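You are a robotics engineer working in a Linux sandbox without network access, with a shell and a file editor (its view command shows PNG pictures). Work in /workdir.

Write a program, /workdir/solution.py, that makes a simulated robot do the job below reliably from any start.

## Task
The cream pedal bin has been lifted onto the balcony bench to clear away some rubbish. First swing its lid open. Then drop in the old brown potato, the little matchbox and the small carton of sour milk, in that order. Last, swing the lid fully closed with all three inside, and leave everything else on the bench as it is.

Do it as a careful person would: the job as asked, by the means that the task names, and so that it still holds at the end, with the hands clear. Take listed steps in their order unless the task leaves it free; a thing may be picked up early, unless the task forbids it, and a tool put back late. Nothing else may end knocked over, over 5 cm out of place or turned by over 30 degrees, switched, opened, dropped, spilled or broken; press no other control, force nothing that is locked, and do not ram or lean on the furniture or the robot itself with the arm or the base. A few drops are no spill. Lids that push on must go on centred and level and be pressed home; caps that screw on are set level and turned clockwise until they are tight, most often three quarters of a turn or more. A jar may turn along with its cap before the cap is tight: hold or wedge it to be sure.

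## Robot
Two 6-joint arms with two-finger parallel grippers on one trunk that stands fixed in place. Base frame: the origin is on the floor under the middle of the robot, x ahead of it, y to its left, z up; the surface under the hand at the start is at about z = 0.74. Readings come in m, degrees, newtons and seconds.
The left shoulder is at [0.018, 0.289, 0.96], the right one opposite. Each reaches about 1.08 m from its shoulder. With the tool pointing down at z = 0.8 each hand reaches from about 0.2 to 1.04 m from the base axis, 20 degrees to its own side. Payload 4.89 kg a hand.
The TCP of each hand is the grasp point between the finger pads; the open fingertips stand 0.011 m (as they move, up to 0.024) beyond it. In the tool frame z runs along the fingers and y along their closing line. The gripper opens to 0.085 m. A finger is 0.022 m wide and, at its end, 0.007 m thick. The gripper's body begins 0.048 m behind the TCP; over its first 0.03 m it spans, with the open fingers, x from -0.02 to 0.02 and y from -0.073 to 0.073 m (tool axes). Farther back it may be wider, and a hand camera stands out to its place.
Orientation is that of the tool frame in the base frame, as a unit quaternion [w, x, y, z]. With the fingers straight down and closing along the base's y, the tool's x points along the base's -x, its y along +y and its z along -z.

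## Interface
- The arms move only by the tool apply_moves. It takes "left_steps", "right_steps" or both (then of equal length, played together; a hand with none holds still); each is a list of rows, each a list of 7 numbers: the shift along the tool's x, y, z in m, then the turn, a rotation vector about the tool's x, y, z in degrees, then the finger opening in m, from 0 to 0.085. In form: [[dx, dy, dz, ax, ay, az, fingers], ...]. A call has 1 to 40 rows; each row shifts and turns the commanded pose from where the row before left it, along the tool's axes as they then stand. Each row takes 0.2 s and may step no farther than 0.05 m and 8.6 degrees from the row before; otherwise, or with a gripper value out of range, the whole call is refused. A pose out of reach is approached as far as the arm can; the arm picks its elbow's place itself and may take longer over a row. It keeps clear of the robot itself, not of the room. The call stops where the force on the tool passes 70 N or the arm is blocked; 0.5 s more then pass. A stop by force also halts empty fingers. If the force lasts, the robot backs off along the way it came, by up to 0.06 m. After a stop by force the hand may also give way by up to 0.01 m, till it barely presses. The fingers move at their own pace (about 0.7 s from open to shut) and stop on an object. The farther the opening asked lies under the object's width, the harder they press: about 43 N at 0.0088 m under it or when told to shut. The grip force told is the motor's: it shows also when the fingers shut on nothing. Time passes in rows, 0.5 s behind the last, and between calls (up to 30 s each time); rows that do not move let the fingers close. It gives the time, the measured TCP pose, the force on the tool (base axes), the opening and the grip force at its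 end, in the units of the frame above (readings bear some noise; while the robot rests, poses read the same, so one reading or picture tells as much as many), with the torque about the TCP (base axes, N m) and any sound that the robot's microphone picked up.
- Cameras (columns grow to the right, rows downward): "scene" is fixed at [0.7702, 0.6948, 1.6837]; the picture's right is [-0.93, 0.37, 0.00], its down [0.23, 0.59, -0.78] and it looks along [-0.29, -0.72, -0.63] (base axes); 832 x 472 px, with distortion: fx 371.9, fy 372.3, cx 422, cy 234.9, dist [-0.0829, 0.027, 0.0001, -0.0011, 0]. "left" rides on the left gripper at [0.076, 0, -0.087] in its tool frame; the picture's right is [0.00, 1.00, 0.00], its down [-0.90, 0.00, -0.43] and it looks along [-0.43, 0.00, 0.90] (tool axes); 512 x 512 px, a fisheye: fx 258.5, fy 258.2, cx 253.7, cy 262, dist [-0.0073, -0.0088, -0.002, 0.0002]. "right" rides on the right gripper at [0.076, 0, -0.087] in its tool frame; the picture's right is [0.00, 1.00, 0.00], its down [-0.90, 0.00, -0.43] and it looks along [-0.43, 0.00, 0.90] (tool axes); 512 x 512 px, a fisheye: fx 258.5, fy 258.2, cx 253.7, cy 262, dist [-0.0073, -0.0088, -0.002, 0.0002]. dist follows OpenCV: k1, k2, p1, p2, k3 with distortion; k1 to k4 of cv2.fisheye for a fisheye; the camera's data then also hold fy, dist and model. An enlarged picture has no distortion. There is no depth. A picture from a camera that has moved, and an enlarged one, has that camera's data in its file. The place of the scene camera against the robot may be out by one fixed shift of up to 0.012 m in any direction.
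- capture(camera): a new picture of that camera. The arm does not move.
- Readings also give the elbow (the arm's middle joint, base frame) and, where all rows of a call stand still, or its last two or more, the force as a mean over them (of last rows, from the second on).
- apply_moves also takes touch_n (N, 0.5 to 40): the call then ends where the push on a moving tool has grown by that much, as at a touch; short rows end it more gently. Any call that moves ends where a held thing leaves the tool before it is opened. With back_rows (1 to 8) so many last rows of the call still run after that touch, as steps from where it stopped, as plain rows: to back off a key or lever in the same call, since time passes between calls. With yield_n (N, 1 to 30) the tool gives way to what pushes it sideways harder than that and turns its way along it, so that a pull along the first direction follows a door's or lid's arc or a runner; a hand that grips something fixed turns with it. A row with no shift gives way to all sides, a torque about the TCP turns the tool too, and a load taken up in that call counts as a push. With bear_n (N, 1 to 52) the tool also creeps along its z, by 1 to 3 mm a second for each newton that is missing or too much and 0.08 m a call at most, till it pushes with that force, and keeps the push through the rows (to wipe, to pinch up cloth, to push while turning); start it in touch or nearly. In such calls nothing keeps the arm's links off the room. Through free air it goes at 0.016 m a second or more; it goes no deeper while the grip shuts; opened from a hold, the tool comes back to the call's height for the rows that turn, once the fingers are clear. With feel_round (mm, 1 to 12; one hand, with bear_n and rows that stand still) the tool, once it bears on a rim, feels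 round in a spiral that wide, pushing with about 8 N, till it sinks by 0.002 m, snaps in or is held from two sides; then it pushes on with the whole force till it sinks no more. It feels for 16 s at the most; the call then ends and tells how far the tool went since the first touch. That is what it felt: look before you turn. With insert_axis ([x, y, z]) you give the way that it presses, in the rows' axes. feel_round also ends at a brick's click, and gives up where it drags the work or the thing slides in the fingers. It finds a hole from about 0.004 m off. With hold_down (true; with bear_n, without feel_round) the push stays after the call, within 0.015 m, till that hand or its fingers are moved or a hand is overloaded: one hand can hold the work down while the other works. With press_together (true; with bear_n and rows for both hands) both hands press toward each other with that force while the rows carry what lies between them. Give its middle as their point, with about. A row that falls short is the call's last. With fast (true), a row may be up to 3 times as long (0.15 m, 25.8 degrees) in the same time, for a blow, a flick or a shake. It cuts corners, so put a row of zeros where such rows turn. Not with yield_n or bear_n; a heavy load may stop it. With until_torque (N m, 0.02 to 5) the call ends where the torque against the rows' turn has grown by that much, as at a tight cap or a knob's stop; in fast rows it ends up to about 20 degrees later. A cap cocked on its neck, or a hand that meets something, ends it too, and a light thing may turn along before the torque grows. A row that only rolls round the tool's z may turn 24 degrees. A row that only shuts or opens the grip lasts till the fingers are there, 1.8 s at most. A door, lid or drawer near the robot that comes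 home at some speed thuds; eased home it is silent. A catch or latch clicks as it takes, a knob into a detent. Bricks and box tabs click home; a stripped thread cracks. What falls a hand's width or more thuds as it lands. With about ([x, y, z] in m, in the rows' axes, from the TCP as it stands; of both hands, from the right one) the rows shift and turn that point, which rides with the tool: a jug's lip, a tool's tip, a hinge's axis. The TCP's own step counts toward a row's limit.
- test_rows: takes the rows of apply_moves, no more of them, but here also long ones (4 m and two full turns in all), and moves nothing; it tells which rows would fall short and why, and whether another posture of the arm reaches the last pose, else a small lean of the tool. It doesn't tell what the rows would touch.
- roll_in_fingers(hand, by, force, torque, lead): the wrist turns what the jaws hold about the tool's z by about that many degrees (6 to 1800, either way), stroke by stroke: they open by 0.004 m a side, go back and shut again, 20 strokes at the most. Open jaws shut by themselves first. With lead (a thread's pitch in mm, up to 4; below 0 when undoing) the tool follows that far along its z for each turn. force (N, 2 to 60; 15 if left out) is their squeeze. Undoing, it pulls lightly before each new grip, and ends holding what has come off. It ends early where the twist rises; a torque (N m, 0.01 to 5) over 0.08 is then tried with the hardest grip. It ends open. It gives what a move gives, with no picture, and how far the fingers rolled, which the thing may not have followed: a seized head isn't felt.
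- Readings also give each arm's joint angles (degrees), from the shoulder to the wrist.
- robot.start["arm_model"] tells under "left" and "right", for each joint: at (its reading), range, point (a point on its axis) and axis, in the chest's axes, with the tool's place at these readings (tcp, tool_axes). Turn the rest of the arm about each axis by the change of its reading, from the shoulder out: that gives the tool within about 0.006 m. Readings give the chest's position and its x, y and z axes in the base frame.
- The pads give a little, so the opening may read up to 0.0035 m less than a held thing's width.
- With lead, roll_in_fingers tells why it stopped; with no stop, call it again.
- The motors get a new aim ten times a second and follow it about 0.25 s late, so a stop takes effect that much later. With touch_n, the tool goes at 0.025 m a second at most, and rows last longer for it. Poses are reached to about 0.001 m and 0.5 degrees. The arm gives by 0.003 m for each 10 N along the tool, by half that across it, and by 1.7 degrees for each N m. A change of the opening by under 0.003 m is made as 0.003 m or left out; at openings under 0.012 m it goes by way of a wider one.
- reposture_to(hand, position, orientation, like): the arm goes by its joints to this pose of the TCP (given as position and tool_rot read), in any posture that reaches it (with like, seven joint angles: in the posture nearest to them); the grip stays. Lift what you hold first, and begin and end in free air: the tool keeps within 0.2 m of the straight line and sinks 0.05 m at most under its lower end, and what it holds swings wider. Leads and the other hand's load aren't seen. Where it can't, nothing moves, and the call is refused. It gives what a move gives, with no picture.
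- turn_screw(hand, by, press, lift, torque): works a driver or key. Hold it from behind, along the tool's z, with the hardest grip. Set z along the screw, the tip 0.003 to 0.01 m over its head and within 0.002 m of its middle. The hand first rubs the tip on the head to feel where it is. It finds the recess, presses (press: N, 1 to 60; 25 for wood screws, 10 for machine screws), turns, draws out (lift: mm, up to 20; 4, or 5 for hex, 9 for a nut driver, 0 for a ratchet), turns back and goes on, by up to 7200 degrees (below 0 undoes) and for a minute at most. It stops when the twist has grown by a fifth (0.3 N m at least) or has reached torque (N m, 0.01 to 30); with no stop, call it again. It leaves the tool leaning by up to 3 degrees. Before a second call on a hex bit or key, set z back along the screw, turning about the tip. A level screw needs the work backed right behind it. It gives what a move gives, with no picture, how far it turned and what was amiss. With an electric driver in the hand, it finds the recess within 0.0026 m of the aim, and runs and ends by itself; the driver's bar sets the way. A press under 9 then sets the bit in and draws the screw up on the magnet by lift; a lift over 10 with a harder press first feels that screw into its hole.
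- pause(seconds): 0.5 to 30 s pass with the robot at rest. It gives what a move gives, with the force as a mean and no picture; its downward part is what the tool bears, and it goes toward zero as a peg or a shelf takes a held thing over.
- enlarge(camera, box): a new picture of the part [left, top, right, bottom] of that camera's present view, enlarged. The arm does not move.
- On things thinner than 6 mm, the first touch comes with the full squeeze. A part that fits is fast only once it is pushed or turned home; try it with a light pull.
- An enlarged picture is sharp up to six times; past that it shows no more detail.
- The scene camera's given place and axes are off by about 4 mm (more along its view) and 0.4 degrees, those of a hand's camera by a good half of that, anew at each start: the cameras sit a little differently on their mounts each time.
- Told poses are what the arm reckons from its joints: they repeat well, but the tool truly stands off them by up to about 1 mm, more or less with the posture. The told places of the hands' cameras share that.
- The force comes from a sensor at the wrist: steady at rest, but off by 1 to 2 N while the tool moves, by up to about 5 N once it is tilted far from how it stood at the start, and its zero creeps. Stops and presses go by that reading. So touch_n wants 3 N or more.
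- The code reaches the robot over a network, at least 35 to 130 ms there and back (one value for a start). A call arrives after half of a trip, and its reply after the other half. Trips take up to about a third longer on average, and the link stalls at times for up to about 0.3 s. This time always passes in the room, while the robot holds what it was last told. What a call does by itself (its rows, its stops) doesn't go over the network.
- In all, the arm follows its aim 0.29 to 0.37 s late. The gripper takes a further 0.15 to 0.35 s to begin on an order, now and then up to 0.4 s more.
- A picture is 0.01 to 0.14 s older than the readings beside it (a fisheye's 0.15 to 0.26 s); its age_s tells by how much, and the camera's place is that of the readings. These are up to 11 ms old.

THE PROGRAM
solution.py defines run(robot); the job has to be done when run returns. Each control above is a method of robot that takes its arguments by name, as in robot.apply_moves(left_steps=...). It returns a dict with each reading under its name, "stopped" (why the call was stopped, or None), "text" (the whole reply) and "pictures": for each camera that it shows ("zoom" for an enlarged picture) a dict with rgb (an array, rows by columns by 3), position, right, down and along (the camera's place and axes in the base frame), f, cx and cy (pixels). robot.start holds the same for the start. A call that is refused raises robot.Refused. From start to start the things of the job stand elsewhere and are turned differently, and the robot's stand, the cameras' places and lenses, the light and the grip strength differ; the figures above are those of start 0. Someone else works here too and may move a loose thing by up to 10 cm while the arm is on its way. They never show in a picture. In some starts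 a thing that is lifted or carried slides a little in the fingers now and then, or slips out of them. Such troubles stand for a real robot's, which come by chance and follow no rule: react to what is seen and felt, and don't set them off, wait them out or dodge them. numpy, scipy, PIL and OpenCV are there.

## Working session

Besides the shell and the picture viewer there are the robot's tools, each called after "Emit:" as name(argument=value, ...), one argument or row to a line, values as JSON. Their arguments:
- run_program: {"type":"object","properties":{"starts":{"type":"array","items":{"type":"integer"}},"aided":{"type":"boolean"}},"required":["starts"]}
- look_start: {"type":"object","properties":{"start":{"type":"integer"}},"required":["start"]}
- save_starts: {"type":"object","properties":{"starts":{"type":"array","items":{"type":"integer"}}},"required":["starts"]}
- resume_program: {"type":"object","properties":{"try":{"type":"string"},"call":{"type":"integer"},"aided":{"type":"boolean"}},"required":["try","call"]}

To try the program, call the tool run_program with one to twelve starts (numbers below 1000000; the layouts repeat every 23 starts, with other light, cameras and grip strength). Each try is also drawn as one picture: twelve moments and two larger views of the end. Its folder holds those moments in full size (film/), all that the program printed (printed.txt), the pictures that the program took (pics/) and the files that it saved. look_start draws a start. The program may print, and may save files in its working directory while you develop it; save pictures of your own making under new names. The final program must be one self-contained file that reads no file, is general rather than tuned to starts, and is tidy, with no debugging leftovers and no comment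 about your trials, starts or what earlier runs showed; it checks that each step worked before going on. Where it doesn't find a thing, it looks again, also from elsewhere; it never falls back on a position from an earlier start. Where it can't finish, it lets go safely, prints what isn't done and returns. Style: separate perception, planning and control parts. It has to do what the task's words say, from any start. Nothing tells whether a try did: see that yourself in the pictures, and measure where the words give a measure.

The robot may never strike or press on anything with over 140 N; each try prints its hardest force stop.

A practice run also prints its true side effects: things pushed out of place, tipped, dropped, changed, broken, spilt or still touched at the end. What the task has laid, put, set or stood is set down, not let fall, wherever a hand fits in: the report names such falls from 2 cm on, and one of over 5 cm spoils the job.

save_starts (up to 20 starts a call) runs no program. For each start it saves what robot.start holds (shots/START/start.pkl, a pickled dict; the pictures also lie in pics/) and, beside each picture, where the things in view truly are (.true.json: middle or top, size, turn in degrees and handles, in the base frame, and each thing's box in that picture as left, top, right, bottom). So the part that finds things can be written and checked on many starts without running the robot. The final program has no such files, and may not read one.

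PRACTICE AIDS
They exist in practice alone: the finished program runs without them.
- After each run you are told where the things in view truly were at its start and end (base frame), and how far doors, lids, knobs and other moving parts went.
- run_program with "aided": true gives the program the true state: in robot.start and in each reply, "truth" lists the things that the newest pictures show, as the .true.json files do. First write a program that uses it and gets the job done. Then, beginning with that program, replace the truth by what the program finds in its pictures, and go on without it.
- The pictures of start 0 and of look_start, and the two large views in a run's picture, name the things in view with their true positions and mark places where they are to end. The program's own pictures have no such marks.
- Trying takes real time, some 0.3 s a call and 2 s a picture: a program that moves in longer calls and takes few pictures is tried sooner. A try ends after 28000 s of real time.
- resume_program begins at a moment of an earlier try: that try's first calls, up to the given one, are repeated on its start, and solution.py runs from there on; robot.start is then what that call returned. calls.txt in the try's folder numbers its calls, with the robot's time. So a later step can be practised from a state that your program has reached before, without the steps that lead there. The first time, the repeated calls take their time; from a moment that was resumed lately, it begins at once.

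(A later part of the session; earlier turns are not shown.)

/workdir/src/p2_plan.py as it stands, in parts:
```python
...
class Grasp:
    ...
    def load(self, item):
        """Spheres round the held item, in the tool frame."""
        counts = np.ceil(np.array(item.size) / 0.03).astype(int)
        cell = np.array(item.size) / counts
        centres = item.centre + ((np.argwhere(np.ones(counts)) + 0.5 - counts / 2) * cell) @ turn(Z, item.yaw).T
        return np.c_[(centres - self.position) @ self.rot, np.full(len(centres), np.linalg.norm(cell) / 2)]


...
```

Emit:
run_program(
  starts=[46,47,48,49,50,51,52,53,54,55,56,57],
)

```text
start 46: the program ran to its end; ended at 470 s after 135 calls; force stops 0; side effects: none; picture: runs/020_start46/film.png
truly, at the start (base frame, m): pedal bin lid middle [0.635, 0.092, 1.103], turned to -0.0 degrees (shut 0.0, open 94.0); potato middle [0.381, -0.046, 0.766], turned -112.0 degrees; pedal bin middle [0.635, 0.091, 0.912], turned 155.0 degrees; matches box middle [0.539, 0.3, 0.748], turned 17.0 degrees; milk box middle [0.408, -0.277, 0.795], turned 80.0 degrees
truly, at the end (base frame, m): pedal bin lid middle [0.636, 0.092, 1.103], turned to -0.0 degrees (shut 0.0, open 94.0); pedal bin middle [0.635, 0.091, 0.912], turned 155.0 degrees; stone bean mill runner stone middle [0.55, -0.8, 0.941], turned to 0.0 degrees (shut 0.0, open 360.0)
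truly, parts that move: pedal bin lid turns from 0 (shut) to 94 (open) degrees: -0 at the start, -0 to 90 on the way, -0 at the end; peg ring fifth ring peg turns from 0 (shut) to 24 (open) degrees: -0 at the start, -0 to -0 on the way, -0 at the end; peg ring sixth ring peg turns from 0 (shut) to 24 (open) degrees: -0 at the start, -0 to -0 on the way, -0 at the end; peg ring seventh ring peg turns from 0 (shut) to 24 (open) degrees: -0 at the start, -0 to -0 on the way, -0 at the end; iron heat dial turns from 0 (shut) to 270 (open) degrees: 0 at the start, 0 to 0 on the way, 0 at the end; stone bean mill runner stone turns from 0 (shut) to 360 (open) degrees: 0 at the start, 0 to 0 on the way, 0 at the end; pedal turns from 0 (shut) to 6 (open) degrees: -0 at the start, -0 to -0 on the way, -0 at the end
Matchbox: it slipped out of the fingers.
Done: all three are in the bin and its lid is shut.

start 47: the program ran to its end; ended at 486 s after 121 calls; force stops 0; side effects: none; picture: runs/020_start47/film.png
truly, at the start (base frame, m): pedal bin lid middle [0.687, 0.028, 1.103], turned to -0.0 degrees (shut 0.0, open 94.0); potato middle [0.457, -0.338, 0.766], turned 1.0 degrees; pedal bin middle [0.688, 0.029, 0.912], turned -28.0 degrees; matches box middle [0.406, 0.149, 0.748], turned -157.0 degrees; milk box middle [0.547, -0.476, 0.795], turned -167.0 degrees
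truly, at the end (base frame, m): pedal bin lid middle [0.687, 0.029, 1.103], turned to -0.0 degrees (shut 0.0, open 94.0); pedal bin middle [0.687, 0.03, 0.912], turned -28.0 degrees; peg ring fifth ring peg middle [0.503, 0.87, 1.305], turned to -0.0 degrees (shut 0.0, open 24.0); peg ring sixth ring peg middle [0.585, 0.84, 1.305], turned to -0.0 degrees (shut 0.0, open 24.0); peg ring seventh ring peg middle [0.668, 0.864, 1.305], turned to -0.0 degrees (shut 0.0, open 24.0); stone bean mill runner stone middle [0.55, -0.85, 0.941], turned to 0.0 degrees (shut 0.0, open 360.0); peg ring middle [0.59, 0.98, 1.457], turned 90.0 degrees
truly, parts that move: pedal bin lid turns from 0 (shut) to 94 (open) degrees: -0 at the start, -0 to 91.8 on the way, -0 at the end; peg ring fifth ring peg turns from 0 (shut) to 24 (open) degrees: -0 at the start, -0 to -0 on the way, -0 at the end; peg ring sixth ring peg turns from 0 (shut) to 24 (open) degrees: -0 at the start, -0 to -0 on the way, -0 at the end; peg ring seventh ring peg turns from 0 (shut) to 24 (open) degrees: -0 at the start, -0 to -0 on the way, -0 at the end; stone bean mill runner stone turns from 0 (shut) to 360 (open) degrees: 0 at the start, 0 to 0 on the way, 0 at the end; pedal turns from 0 (shut) to 6 (open) degrees: -0 at the start, -0 to -0 on the way, -0 at the end; second balcony window slides from 0 (shut) to 588 (open) mm: -0 at the start, -0 to -0 on the way, -0 at the end; iron heat dial turns from 0 (shut) to 270 (open) degrees: 0 at the start, 0 to 0 on the way, 0 at the end
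Done: all three are in the bin and its lid is shut.

start 48: the program ran to its end; ended at 386 s after 104 calls; force stops 0; side effects: none; picture: runs/020_start48/film.png
truly, at the start (base frame, m): pedal bin lid middle [0.652, 0.069, 1.103], turned to -0.0 degrees (shut 0.0, open 94.0); potato middle [0.373, 0.003, 0.766], turned 59.0 degrees; pedal bin middle [0.653, 0.069, 0.912], turned -94.0 degrees; matches box middle [0.403, 0.267, 0.748], turned -148.0 degrees; milk box middle [0.483, -0.269, 0.795], turned 43.0 degrees
truly, at the end (base frame, m): pedal bin lid middle [0.652, 0.069, 1.103], turned to -0.0 degrees (shut 0.0, open 94.0); pedal bin middle [0.653, 0.069, 0.912], turned -94.0 degrees; peg ring fifth ring peg middle [0.503, 0.87, 1.305], turned to -0.0 degrees (shut 0.0, open 24.0); peg ring sixth ring peg middle [0.585, 0.84, 1.305], turned to -0.0 degrees (shut 0.0, open 24.0); stone bean mill runner stone middle [0.55, -0.85, 0.941], turned to 0.0 degrees (shut 0.0, open 360.0); peg ring middle [0.59, 0.98, 1.457], turned 90.0 degrees
truly, parts that move: pedal bin lid turns from 0 (shut) to 94 (open) degrees: -0 at the start, -0 to 94 on the way, -0 at the end; peg ring fifth ring peg turns from 0 (shut) to 24 (open) degrees: -0 at the start, -0 to -0 on the way, -0 at the end; peg ring sixth ring peg turns from 0 (shut) to 24 (open) degrees: -0 at the start, -0 to -0 on the way, -0 at the end; peg ring seventh ring peg turns from 0 (shut) to 24 (open) degrees: -0 at the start, -0 to -0 on the way, -0 at the end; stone bean mill runner stone turns from 0 (shut) to 360 (open) degrees: 0 at the start, 0 to 0 on the way, 0 at the end; pedal turns from 0 (shut) to 6 (open) degrees: -0 at the start, -0 to -0 on the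 way, -0 at the end; second balcony window slides from 0 (shut) to 588 (open) mm: 0 at the start, 0 to 0 on the way, 0 at the end; iron heat dial turns from 0 (shut) to 270 (open) degrees: 0 at the start, 0 to 0 on the way, 0 at the end
Done: all three are in the bin and its lid is shut.

start 49: the program ran to its end; ended at 550 s after 159 calls; force stops 0; side effects: none; picture: runs/020_start49/film.png
truly, at the start (base frame, m): pedal bin lid middle [0.686, 0.165, 1.103], turned to -0.0 degrees (shut 0.0, open 94.0); potato middle [0.282, 0.052, 0.766], turned -125.0 degrees; pedal bin middle [0.685, 0.164, 0.912], turned 147.0 degrees; matches box middle [0.377, 0.387, 0.748], turned -64.0 degrees; milk box middle [0.447, -0.124, 0.795], turned 159.0 degrees
truly, at the end (base frame, m): pedal bin lid middle [0.686, 0.165, 1.103], turned to -0.0 degrees (shut 0.0, open 94.0); pedal bin middle [0.685, 0.164, 0.912], turned 147.0 degrees; stone bean mill runner stone middle [0.55, -0.75, 0.941], turned to 0.0 degrees (shut 0.0, open 360.0); iron heat dial middle [0.43, 0.595, 0.819], turned to 0.0 degrees (shut 0.0, open 270.0); stone bean mill middle [0.522, -0.758, 0.906], turned -90.0 degrees
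truly, parts that move: pedal bin lid turns from 0 (shut) to 94 (open) degrees: -0 at the start, -0 to 91 on the way, -0 at the end; peg ring fifth ring peg turns from 0 (shut) to 24 (open) degrees: -0 at the start, -0 to -0 on the way, -0 at the end; peg ring sixth ring peg turns from 0 (shut) to 24 (open) degrees: -0 at the start, -0 to -0 on the way, -0 at the end; iron heat dial turns from 0 (shut) to 270 (open) degrees: 0 at the start, 0 to 0 on the way, 0 at the end; stone bean mill runner stone turns from 0 (shut) to 360 (open) degrees: 0 at the start, 0 to 0 on the way, 0 at the end; pedal turns from 0 (shut) to 6 (open) degrees: -0 at the start, -0 to -0 on the way, -0 at the end
Milk carton: it slipped out of the fingers.
Milk carton: it slipped out of the fingers.
Done: all three are in the bin and its lid is shut.

start 50: the program ran to its end; ended at 503 s after 139 calls; force stops 0; side effects: none; picture: runs/020_start50/film.png
truly, at the start (base frame, m): pedal bin lid middle [0.558, 0.147, 1.103], turned to -0.0 degrees (shut 0.0, open 94.0); potato middle [0.527, -0.127, 0.766], turned 80.0 degrees; pedal bin middle [0.559, 0.147, 0.912], turned -85.0 degrees; matches box middle [0.616, 0.373, 0.748], turned -131.0 degrees; milk box middle [0.503, -0.272, 0.795], turned 157.0 degrees
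truly, at the end (base frame, m): pedal bin lid middle [0.558, 0.147, 1.103], turned to -0.0 degrees (shut 0.0, open 94.0); pedal bin middle [0.559, 0.147, 0.912], turned -85.0 degrees
truly, parts that move: pedal bin lid turns from 0 (shut) to 94 (open) degrees: -0 at the start, -0 to 94 on the way, -0 at the end; peg ring fifth ring peg turns from 0 (shut) to 24 (open) degrees: -0 at the start, -0 to -0 on the way, -0 at the end; peg ring sixth ring peg turns from 0 (shut) to 24 (open) degrees: -0 at the start, -0 to -0 on the way, -0 at the end; peg ring fourth ring peg turns from 0 (shut) to 24 (open) degrees: -0 at the start, -0 to -0 on the way, -0 at the end; peg ring seventh ring peg turns from 0 (shut) to 24 (open) degrees: -0 at the start, -0 to -0 on the way, -0 at the end; pedal turns from 0 (shut) to 6 (open) degrees: -0 at the start, -0 to -0 on the way, -0 at the end; second balcony window slides from 0 (shut) to 588 (open) mm: 0 at the start, 0 to 0 on the way, 0 at the end; iron heat dial turns from 0 (shut) to 270 (open) degrees: 0 at the start, 0 to 0 on the way, 0 at the end
Milk carton: it slipped out of the fingers.
Done: all three are in the bin and its lid is shut.

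start 51: the program ran to its end; ended at 392 s after 106 calls; force stops 0; side effects: none; picture: runs/020_start51/film.png
truly, at the start (base frame, m): pedal bin lid middle [0.783, 0.049, 1.103], turned to -0.0 degrees (shut 0.0, open 94.0); potato middle [0.45, -0.141, 0.766], turned 76.0 degrees; pedal bin middle [0.783, 0.048, 0.912], turned -170.0 degrees; matches box middle [0.597, 0.269, 0.748], turned 111.0 degrees; milk box middle [0.523, -0.303, 0.795], turned -57.0 degrees
truly, at the end (base frame, m): pedal bin lid middle [0.783, 0.05, 1.103], turned to -0.0 degrees (shut 0.0, open 94.0); pedal bin middle [0.783, 0.049, 0.912], turned -170.0 degrees
truly, parts that move: pedal bin lid turns from 0 (shut) to 94 (open) degrees: -0 at the start, -0 to 94 on the way, -0 at the end; stone bean mill runner stone turns from 0 (shut) to 360 (open) degrees: 0 at the start, 0 to 0 on the way, 0 at the end; pedal turns from 0 (shut) to 6 (open) degrees: -0 at the start, -0 to -0 on the way, -0 at the end; iron heat dial turns from 0 (shut) to 270 (open) degrees: 0 at the start, 0 to 0 on the way, 0 at the end
Done: all three are in the bin and its lid is shut.

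start 52: the program ran to its end; ended at 393 s after 107 calls; force stops 0; side effects: none; picture: runs/020_start52/film.png
truly, at the start (base frame, m): pedal bin lid middle [0.624, 0.109, 1.103], turned to -0.0 degrees (shut 0.0, open 94.0); potato middle [0.398, -0.087, 0.766], turned 78.0 degrees; pedal bin middle [0.624, 0.11, 0.912], turned -4.0 degrees; matches box middle [0.597, 0.324, 0.748], turned -13.0 degrees; milk box middle [0.297, -0.283, 0.795], turned 163.0 degrees
truly, at the end (base frame, m): pedal bin lid middle [0.624, 0.109, 1.103], turned to -0.0 degrees (shut 0.0, open 94.0); pedal bin middle [0.624, 0.11, 0.912], turned -4.0 degrees; stone bean mill runner stone middle [0.55, -0.8, 0.941], turned to 0.0 degrees (shut 0.0, open 360.0); iron heat dial middle [0.43, 0.545, 0.819], turned to 0.0 degrees (shut 0.0, open 270.0)
truly, parts that move: pedal bin lid turns from 0 (shut) to 94 (open) degrees: -0 at the start, -0 to 94 on the way, -0 at the end; peg ring sixth ring peg turns from 0 (shut) to 24 (open) degrees: -0 at the start, -0 to -0 on the way, -0 at the end; peg ring seventh ring peg turns from 0 (shut) to 24 (open) degrees: -0 at the start, -0 to -0 on the way, -0 at the end; iron heat dial turns from 0 (shut) to 270 (open) degrees: 0 at the start, 0 to 0 on the way, 0 at the end; stone bean mill runner stone turns from 0 (shut) to 360 (open) degrees: 0 at the start, 0 to 0 on the way, 0 at the end; pedal turns from 0 (shut) to 6 (open) degrees: -0 at the start, -0 to -0 on the way, -0 at the end
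Done: all three are in the bin and its lid is shut.

start 53: the program ran to its end; ended at 375 s after 116 calls; force stops 0; side effects: none; picture: runs/020_start53/film.png
truly, at the start (base frame, m): pedal bin lid middle [0.538, 0.085, 1.103], turned to -0.0 degrees (shut 0.0, open 94.0); potato middle [0.558, -0.13, 0.766], turned -94.0 degrees; pedal bin middle [0.537, 0.085, 0.912], turned 101.0 degrees; matches box middle [0.409, 0.341, 0.748], turned 85.0 degrees; milk box middle [0.494, -0.289, 0.795], turned -23.0 degrees
truly, at the end (base frame, m): pedal bin lid middle [0.538, 0.085, 1.103], turned to -0.0 degrees (shut 0.0, open 94.0); pedal bin middle [0.537, 0.085, 0.912], turned 101.0 degrees; peg ring fifth ring peg middle [0.554, 0.92, 1.305], turned to -0.0 degrees (shut 0.0, open 24.0); peg ring sixth ring peg middle [0.635, 0.89, 1.305], turned to -0.0 degrees (shut 0.0, open 24.0); stone bean mill runner stone middle [0.6, -0.8, 0.941], turned to 0.0 degrees (shut 0.0, open 360.0)
truly, parts that move: pedal bin lid turns from 0 (shut) to 94 (open) degrees: -0 at the start, -0 to 90.9 on the way, -0 at the end; peg ring fifth ring peg turns from 0 (shut) to 24 (open) degrees: -0 at the start, -0 to -0 on the way, -0 at the end; peg ring sixth ring peg turns from 0 (shut) to 24 (open) degrees: -0 at the start, -0 to -0 on the way, -0 at the end; stone bean mill runner stone turns from 0 (shut) to 360 (open) degrees: 0 at the start, 0 to 0 on the way, 0 at the end; pedal turns from 0 (shut) to 6 (open) degrees: -0 at the start, -0 to -0 on the way, -0 at the end; iron heat dial turns from 0 (shut) to 270 (open) degrees: 0 at the start, 0 to 0 on the way, 0 at the end
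Matchbox: stopped in row 25 (left hand): the force on the tool changed by as much as was asked; the commanded pose now lies on the row's line, as far along as the tool got.
Done: all three are in the bin and its lid is shut.

start 54: the program ran to its end; ended at 411 s after 110 calls; force stops 0; side effects: none; picture: runs/020_start54/film.png
truly, at the start (base frame, m): pedal bin lid middle [0.678, 0.05, 1.103], turned to -0.0 degrees (shut 0.0, open 94.0); potato middle [0.34, -0.146, 0.766], turned -98.0 degrees; pedal bin middle [0.678, 0.049, 0.912], turned 171.0 degrees; matches box middle [0.454, 0.27, 0.748], turned 91.0 degrees; milk box middle [0.551, -0.128, 0.795], turned 0.0 degrees
truly, at the end (base frame, m): pedal bin lid middle [0.678, 0.05, 1.103], turned to -0.0 degrees (shut 0.0, open 94.0); pedal bin middle [0.678, 0.049, 0.912], turned 171.0 degrees; stone bean mill runner stone middle [0.55, -0.85, 0.941], turned to 0.0 degrees (shut 0.0, open 360.0)
truly, parts that move: pedal bin lid turns from 0 (shut) to 94 (open) degrees: -0 at the start, -0 to 89.6 on the way, -0 at the end; peg ring fifth ring peg turns from 0 (shut) to 24 (open) degrees: -0 at the start, -0 to -0 on the way, -0 at the end; peg ring sixth ring peg turns from 0 (shut) to 24 (open) degrees: -0 at the start, -0 to -0 on the way, -0 at the end; peg ring seventh ring peg turns from 0 (shut) to 24 (open) degrees: -0 at the start, -0 to -0 on the way, -0 at the end; stone bean mill runner stone turns from 0 (shut) to 360 (open) degrees: 0 at the start, 0 to 0 on the way, 0 at the end; pedal turns from 0 (shut) to 6 (open) degrees: -0 at the start, -0 to -0 on the way, -0 at the end; iron heat dial turns from 0 (shut) to 270 (open) degrees: 0 at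 the start, 0 to 0 on the way, 0 at the end
Done: all three are in the bin and its lid is shut.

start 55: the program ran to its end; ended at 375 s after 104 calls; force stops 0; side effects: none; picture: runs/020_start55/film.png
truly, at the start (base frame, m): pedal bin lid middle [0.636, 0.129, 1.103], turned to -0.0 degrees (shut 0.0, open 94.0); potato middle [0.476, -0.107, 0.766], turned -38.0 degrees; pedal bin middle [0.637, 0.129, 0.912], turned -73.0 degrees; matches box middle [0.614, 0.356, 0.748], turned 115.0 degrees; milk box middle [0.315, -0.291, 0.795], turned -93.0 degrees
truly, at the end (base frame, m): pedal bin lid middle [0.636, 0.129, 1.103], turned to -0.0 degrees (shut 0.0, open 94.0); pedal bin middle [0.637, 0.13, 0.912], turned -73.0 degrees; stone bean mill runner stone middle [0.6, -0.8, 0.941], turned to 0.0 degrees (shut 0.0, open 360.0)
truly, parts that move: pedal bin lid turns from 0 (shut) to 94 (open) degrees: -0 at the start, -0 to 94 on the way, -0 at the end; peg ring fifth ring peg turns from 0 (shut) to 24 (open) degrees: -0 at the start, -0 to -0 on the way, -0 at the end; peg ring sixth ring peg turns from 0 (shut) to 24 (open) degrees: -0 at the start, -0 to -0 on the way, -0 at the end; stone bean mill runner stone turns from 0 (shut) to 360 (open) degrees: 0 at the start, 0 to 0 on the way, 0 at the end; pedal turns from 0 (shut) to 6 (open) degrees: -0 at the start, -0 to -0 on the way, -0 at the end; second balcony window slides from 0 (shut) to 588 (open) mm: 0 at the start, 0 to 0 on the way, 0 at the end; iron heat dial turns from 0 (shut) to 270 (open) degrees: 0 at the start, 0 to 0 on the way, 0 at the end
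Done: all three are in the bin and its lid is shut.

start 56: the program ran to its end; ended at 422 s after 114 calls; force stops 0; side effects: none; picture: runs/020_start56/film.png
truly, at the start (base frame, m): pedal bin lid middle [0.699, 0.122, 1.103], turned to -0.0 degrees (shut 0.0, open 94.0); potato middle [0.361, 0.053, 0.766], turned 97.0 degrees; pedal bin middle [0.699, 0.123, 0.912], turned 6.0 degrees; matches box middle [0.584, 0.403, 0.748], turned 61.0 degrees; milk box middle [0.304, -0.205, 0.795], turned 71.0 degrees
truly, at the end (base frame, m): pedal bin lid middle [0.699, 0.122, 1.103], turned to -0.0 degrees (shut 0.0, open 94.0); pedal bin middle [0.699, 0.123, 0.912], turned 6.0 degrees; stone bean mill runner stone middle [0.6, -0.75, 0.941], turned to 0.0 degrees (shut 0.0, open 360.0); iron heat dial middle [0.48, 0.595, 0.819], turned to 0.0 degrees (shut 0.0, open 270.0)
truly, parts that move: pedal bin lid turns from 0 (shut) to 94 (open) degrees: -0 at the start, -0 to 94 on the way, -0 at the end; peg ring fifth ring peg turns from 0 (shut) to 24 (open) degrees: -0 at the start, -0 to -0 on the way, -0 at the end; peg ring sixth ring peg turns from 0 (shut) to 24 (open) degrees: -0 at the start, -0 to -0 on the way, -0 at the end; iron heat dial turns from 0 (shut) to 270 (open) degrees: 0 at the start, 0 to 0 on the way, 0 at the end; stone bean mill runner stone turns from 0 (shut) to 360 (open) degrees: 0 at the start, 0 to 0 on the way, 0 at the end; pedal turns from 0 (shut) to 6 (open) degrees: -0 at the start, -0 to -0 on the way, -0 at the end
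Done: all three are in the bin and its lid is shut.

start 57: the program ran to its end; ended at 479 s after 136 calls; force stops 0; side effects: none; picture: runs/020_start57/film.png
truly, at the start (base frame, m): pedal bin lid middle [0.736, 0.155, 1.103], turned to -0.0 degrees (shut 0.0, open 94.0); potato middle [0.508, -0.042, 0.766], turned 32.0 degrees; pedal bin middle [0.736, 0.154, 0.912], turned 178.0 degrees; matches box middle [0.372, 0.394, 0.748], turned 172.0 degrees; milk box middle [0.544, -0.228, 0.795], turned -14.0 degrees
truly, at the end (base frame, m): pedal bin lid middle [0.736, 0.155, 1.103], turned to -0.0 degrees (shut 0.0, open 94.0); pedal bin middle [0.736, 0.154, 0.912], turned 178.0 degrees; stone bean mill runner stone middle [0.6, -0.75, 0.941], turned to 0.0 degrees (shut 0.0, open 360.0); iron heat dial middle [0.48, 0.595, 0.819], turned to 0.0 degrees (shut 0.0, open 270.0)
truly, parts that move: pedal bin lid turns from 0 (shut) to 94 (open) degrees: -0 at the start, -0 to 94 on the way, -0 at the end; peg ring fifth ring peg turns from 0 (shut) to 24 (open) degrees: -0 at the start, -0 to -0 on the way, -0 at the end; peg ring sixth ring peg turns from 0 (shut) to 24 (open) degrees: -0 at the start, -0 to -0 on the way, -0 at the end; iron heat dial turns from 0 (shut) to 270 (open) degrees: 0 at the start, 0 to 0 on the way, 0 at the end; stone bean mill runner stone turns from 0 (shut) to 360 (open) degrees: 0 at the start, 0 to 0 on the way, 0 at the end; pedal turns from 0 (shut) to 6 (open) degrees: -0 at the start, -0 to -0 on the way, -0 at the end
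Matchbox: it slipped out of the fingers.
Done: all three are in the bin and its lid is shut.
```

```bash
cd /workdir && ls runs/020_start46/pics | head -70 | tr '\n' ' '; cat runs/020_start46/pics/$(ls runs/020_start46/pics | grep json | tail -1); cat mont.py
```

```text
000_left.json 000_left.png 000_right.json 000_right.png 000_scene.json 000_scene.png 005_right.json 005_right.png 008_right.json 008_right.png 010_right.json 010_right.png 013_right.json 013_right.png 016_left.json 016_left.png 019_left.json 019_left.png 022_left.json 022_left.png 025_left.json 025_left.png 028_left.json 028_left.png 041_left.json 041_left.png 044_left.json 044_left.png 048_left.json 048_left.png 051_left.json 051_left.png 055_left.json 055_left.png 060_left.json 060_left.png 069_left.json 069_left.png 071_left.json 071_left.png 074_left.json 074_left.png 077_left.json 077_left.png 086_left.json 086_left.png 089_left.json 089_left.png 092_right.json 092_right.png 095_right.json 095_right.png 097_right.json 097_right.png 099_right.json 099_right.png 102_left.json 102_left.png 105_left.json 105_left.png 107_left.json 107_left.png 110_left.json 110_left.png 113_left.json 113_left.png 118_left.json 118_left.png 126_left.json 126_left.png {"position": [0.6336, 0.0908, 1.3295], "right": [-0.9986, 0.0539, -0.0052], "down": [0.0463, 0.8983, 0.437], "along": [0.0283, 0.4362, -0.8994], "f": 258.5, "cx": 253.7, "cy": 262.0, "fy": 258.2, "dist": [-0.0073, -0.0088, -0.002, 0.0002], "model": "fisheye", "age_s": 0.199}import sys,cv2,numpy as np,os
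def mont(files,out='view/a.png',cols=3,w=512):
    ims=[]
    for f in files:
        im=cv2.imread(f) if isinstance(f,str) else f
        im=cv2.resize(im,(w,int(im.shape[0]*w/im.shape[1])),interpolation=cv2.INTER_AREA if im.shape[1]>w else cv2.INTER_CUBIC)
        if isinstance(f,str): cv2.putText(im,os.path.basename(f),(5,15),0,.5,(0,255,255),1)
        ims.append(im)
    H=max(i.shape[0] for i in ims); ims=[np.pad(i,((0,H-i.shape[0]),(0,0),(0,0))) for i in ims]
    while len(ims)%cols: ims.append(np.zeros_like(ims[0]))
    cv2.imwrite(out,np.vstack([np.hstack(ims[i:i+cols]) for i in range(0,len(ims),cols)]))
if __name__=='__main__': mont(sys.argv[3:],cols=int(sys.argv[1]),w=int(sys.argv[2]))
```

```bash
cd /workdir && cat > verify.py <<'E'
# rows: one try each; the views straight down into the bin in time order, then the last film frame
import sys,glob,json,cv2,numpy as np
run=sys.argv[1]; dirs=sorted(glob.glob('runs/%s_start*'%run),key=lambda d:int(d.split('start')[1]))
if len(sys.argv)>2: dirs=dirs[int(sys.argv[2]):int(sys.argv[3])]
rows=[]
for d in dirs:
    P=[(f,json.load(open(f))) for f in sorted(glob.glob(d+'/pics/*.json')) if 'scene' not in f]
    last=np.array(P[-1][1]['position']); top=[(f,c) for f,c in P if np.linalg.norm(np.array(c['position'])-last)<0.12 and abs(c['position'][2]-1.33)<.06]
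    # keep the second of each pair
    keep=[]
    for f,c in top:
        n=int(f.split('/')[-1][:3])
        if keep and n-keep[-1][0]<=4 and not keep[-1][3]: keep[-1]=(n,f,c,True)
        else: keep.append((n,f,c,False))
    ims=[]
    for n,f,c,pair in keep:
        if not pair: continue
        im=cv2.imread(f[:-4]+'png'); A=np.array([c['right'],c['down'],c['along']]); o=np.arange(-.16,.16,.32/170)
        G=np.stack(np.broadcast_arrays(last[0]-o[:,None],last[1]-o[None,:],0.80),-1); L=(G-c['position'])@A.T
        r=np.hypot(L[...,0],L[...,1])+1e-9; a=np.arctan2(r,L[...,2])
        im=cv2.remap(im,np.float32(c['cx']+c['f']*L[...,0]/r*a),np.float32(c['cy']+c['fy']*L[...,1]/r*a),cv2.INTER_CUBIC)
        im=np.uint8(255*(im/255.)**0.6); cv2.putText(im,'%s #%d'%(d.split('start')[1],n),(3,14),0,.45,(0,0,255),1); ims.append(im[:170,:170])
    end=cv2.imread(sorted(glob.glob(d+'/film/*.png'))[-1]); ims.append(cv2.resize(end,(272,170),interpolation=cv2.INTER_AREA))
    rows.append(np.hstack(ims))
W=max(r.shape[1] for r in rows)
cv2.imwrite('view/verify.png',np.vstack([np.pad(r,((0,2),(0,W-r.shape[1]),(0,0))) for r in rows]))
E
python3 verify.py 020 0 6 && cp view/verify.png view/verify_a.png && python3 verify.py 020 6 12 && cp view/verify.png view/verify_b.png
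```

```text
(no output)
```

View /workdir/view/verify_a.png

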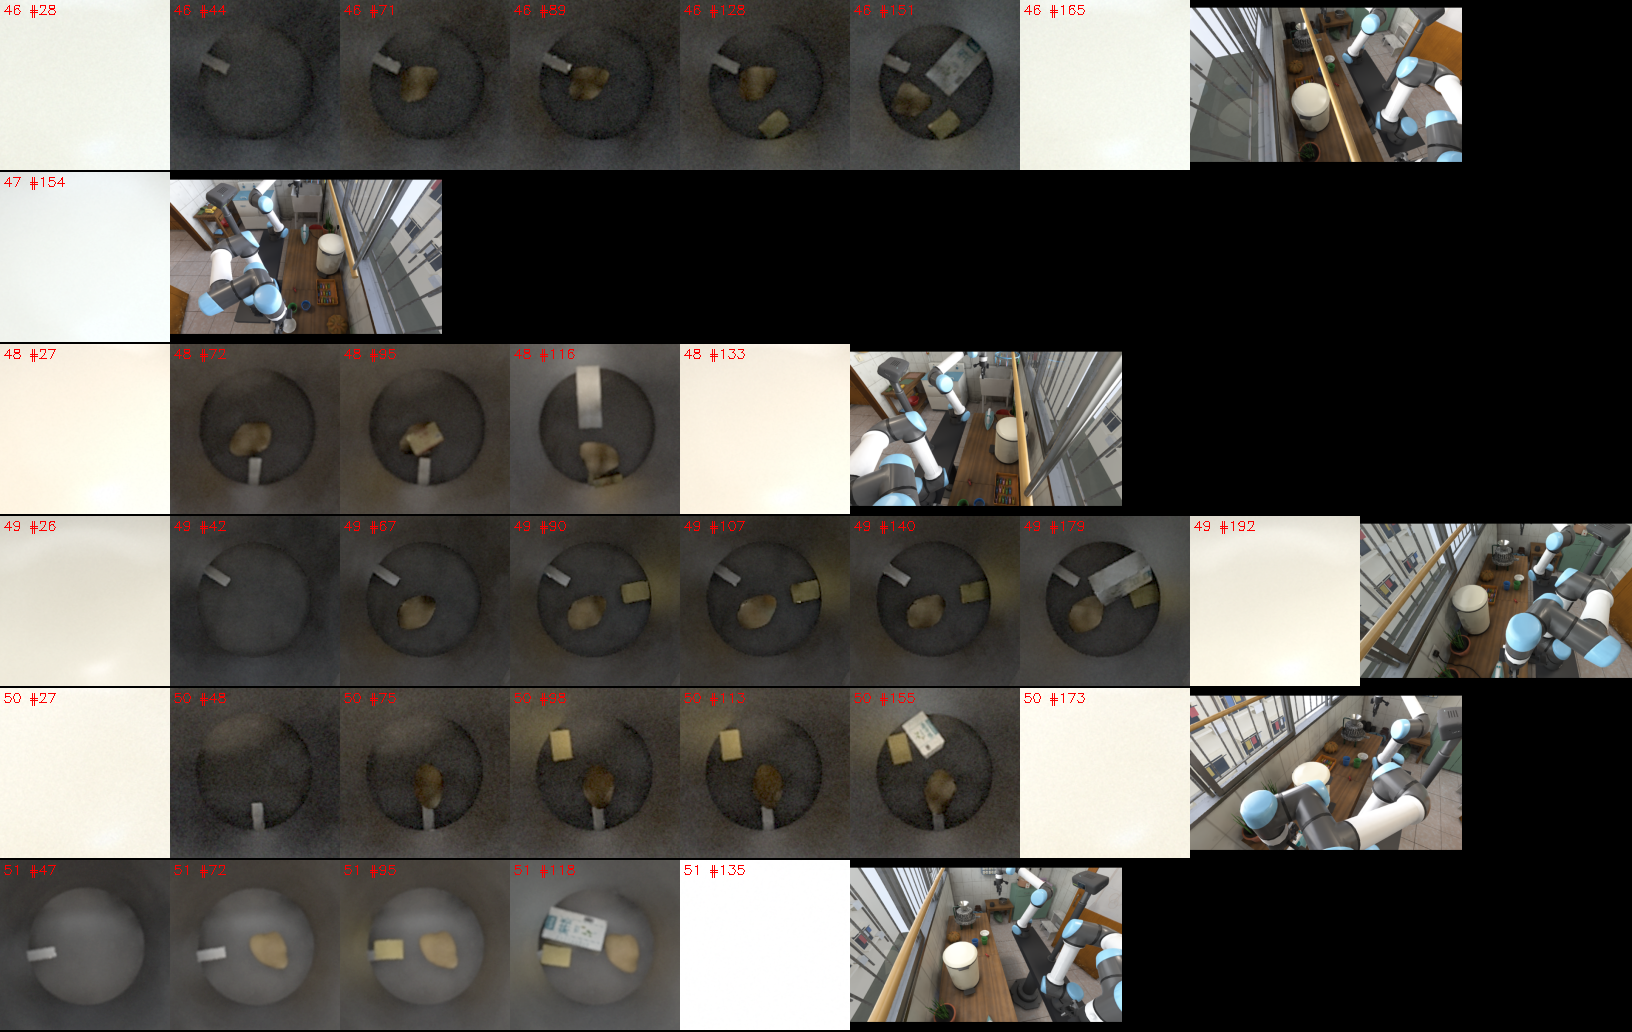

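View /workdir/view/verify_b.png

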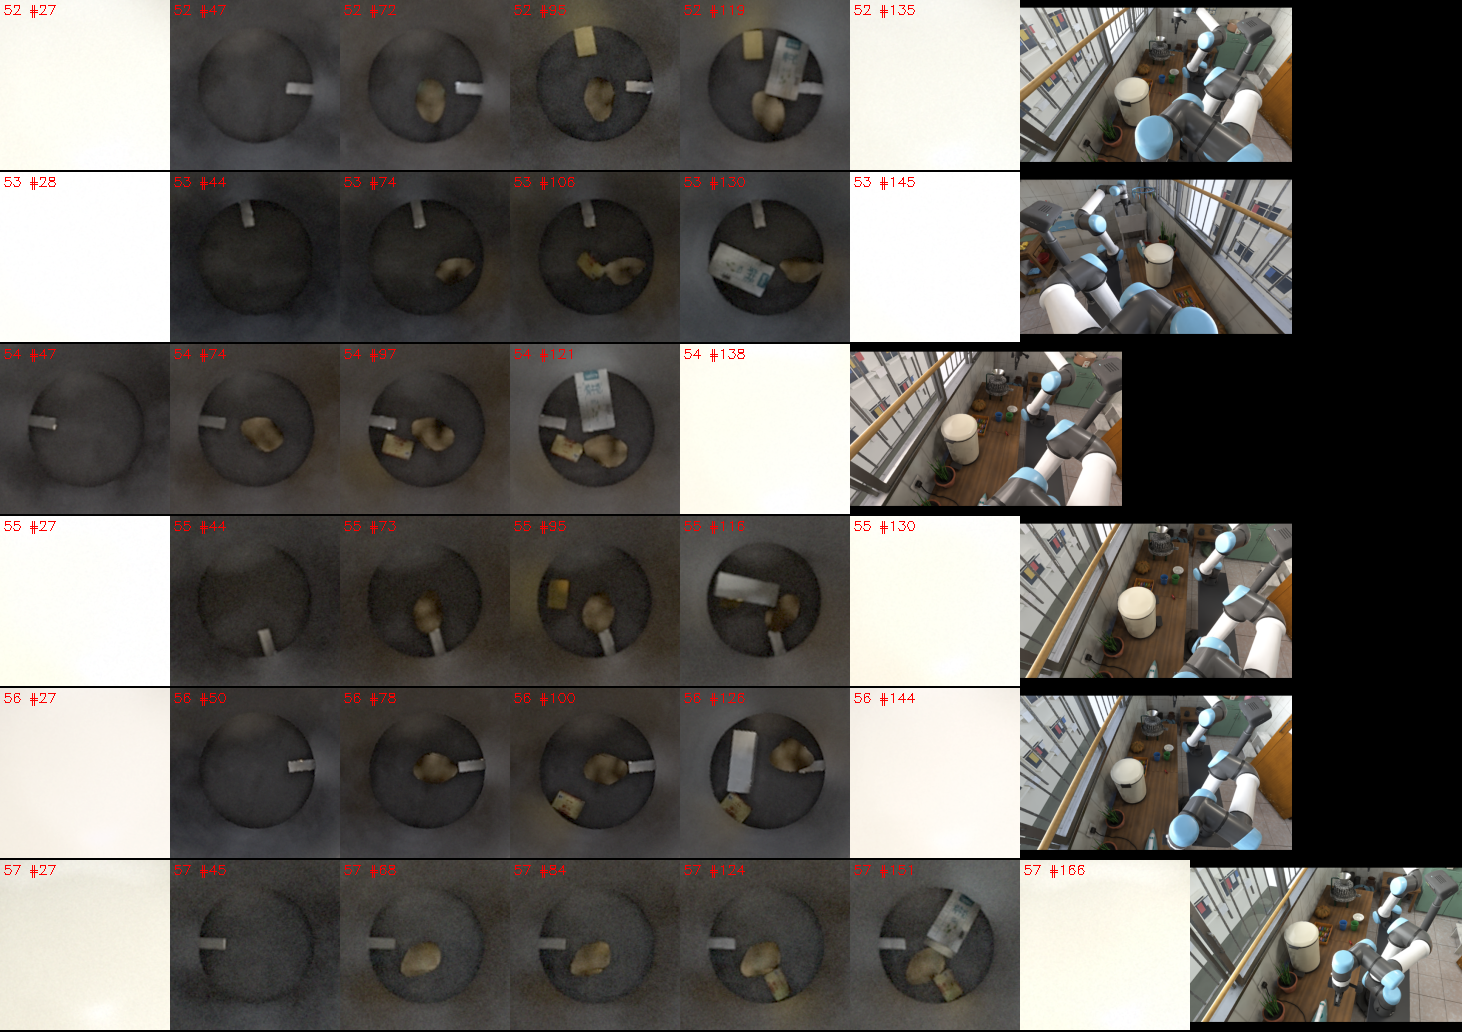

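```bash
cd /workdir && sed -i 's/n-keep\[-1\]\[0\]<=4/n-keep[-1][0]<=7/' verify.py && python3 verify.py 020 1 2
```

```text
(no output)
```

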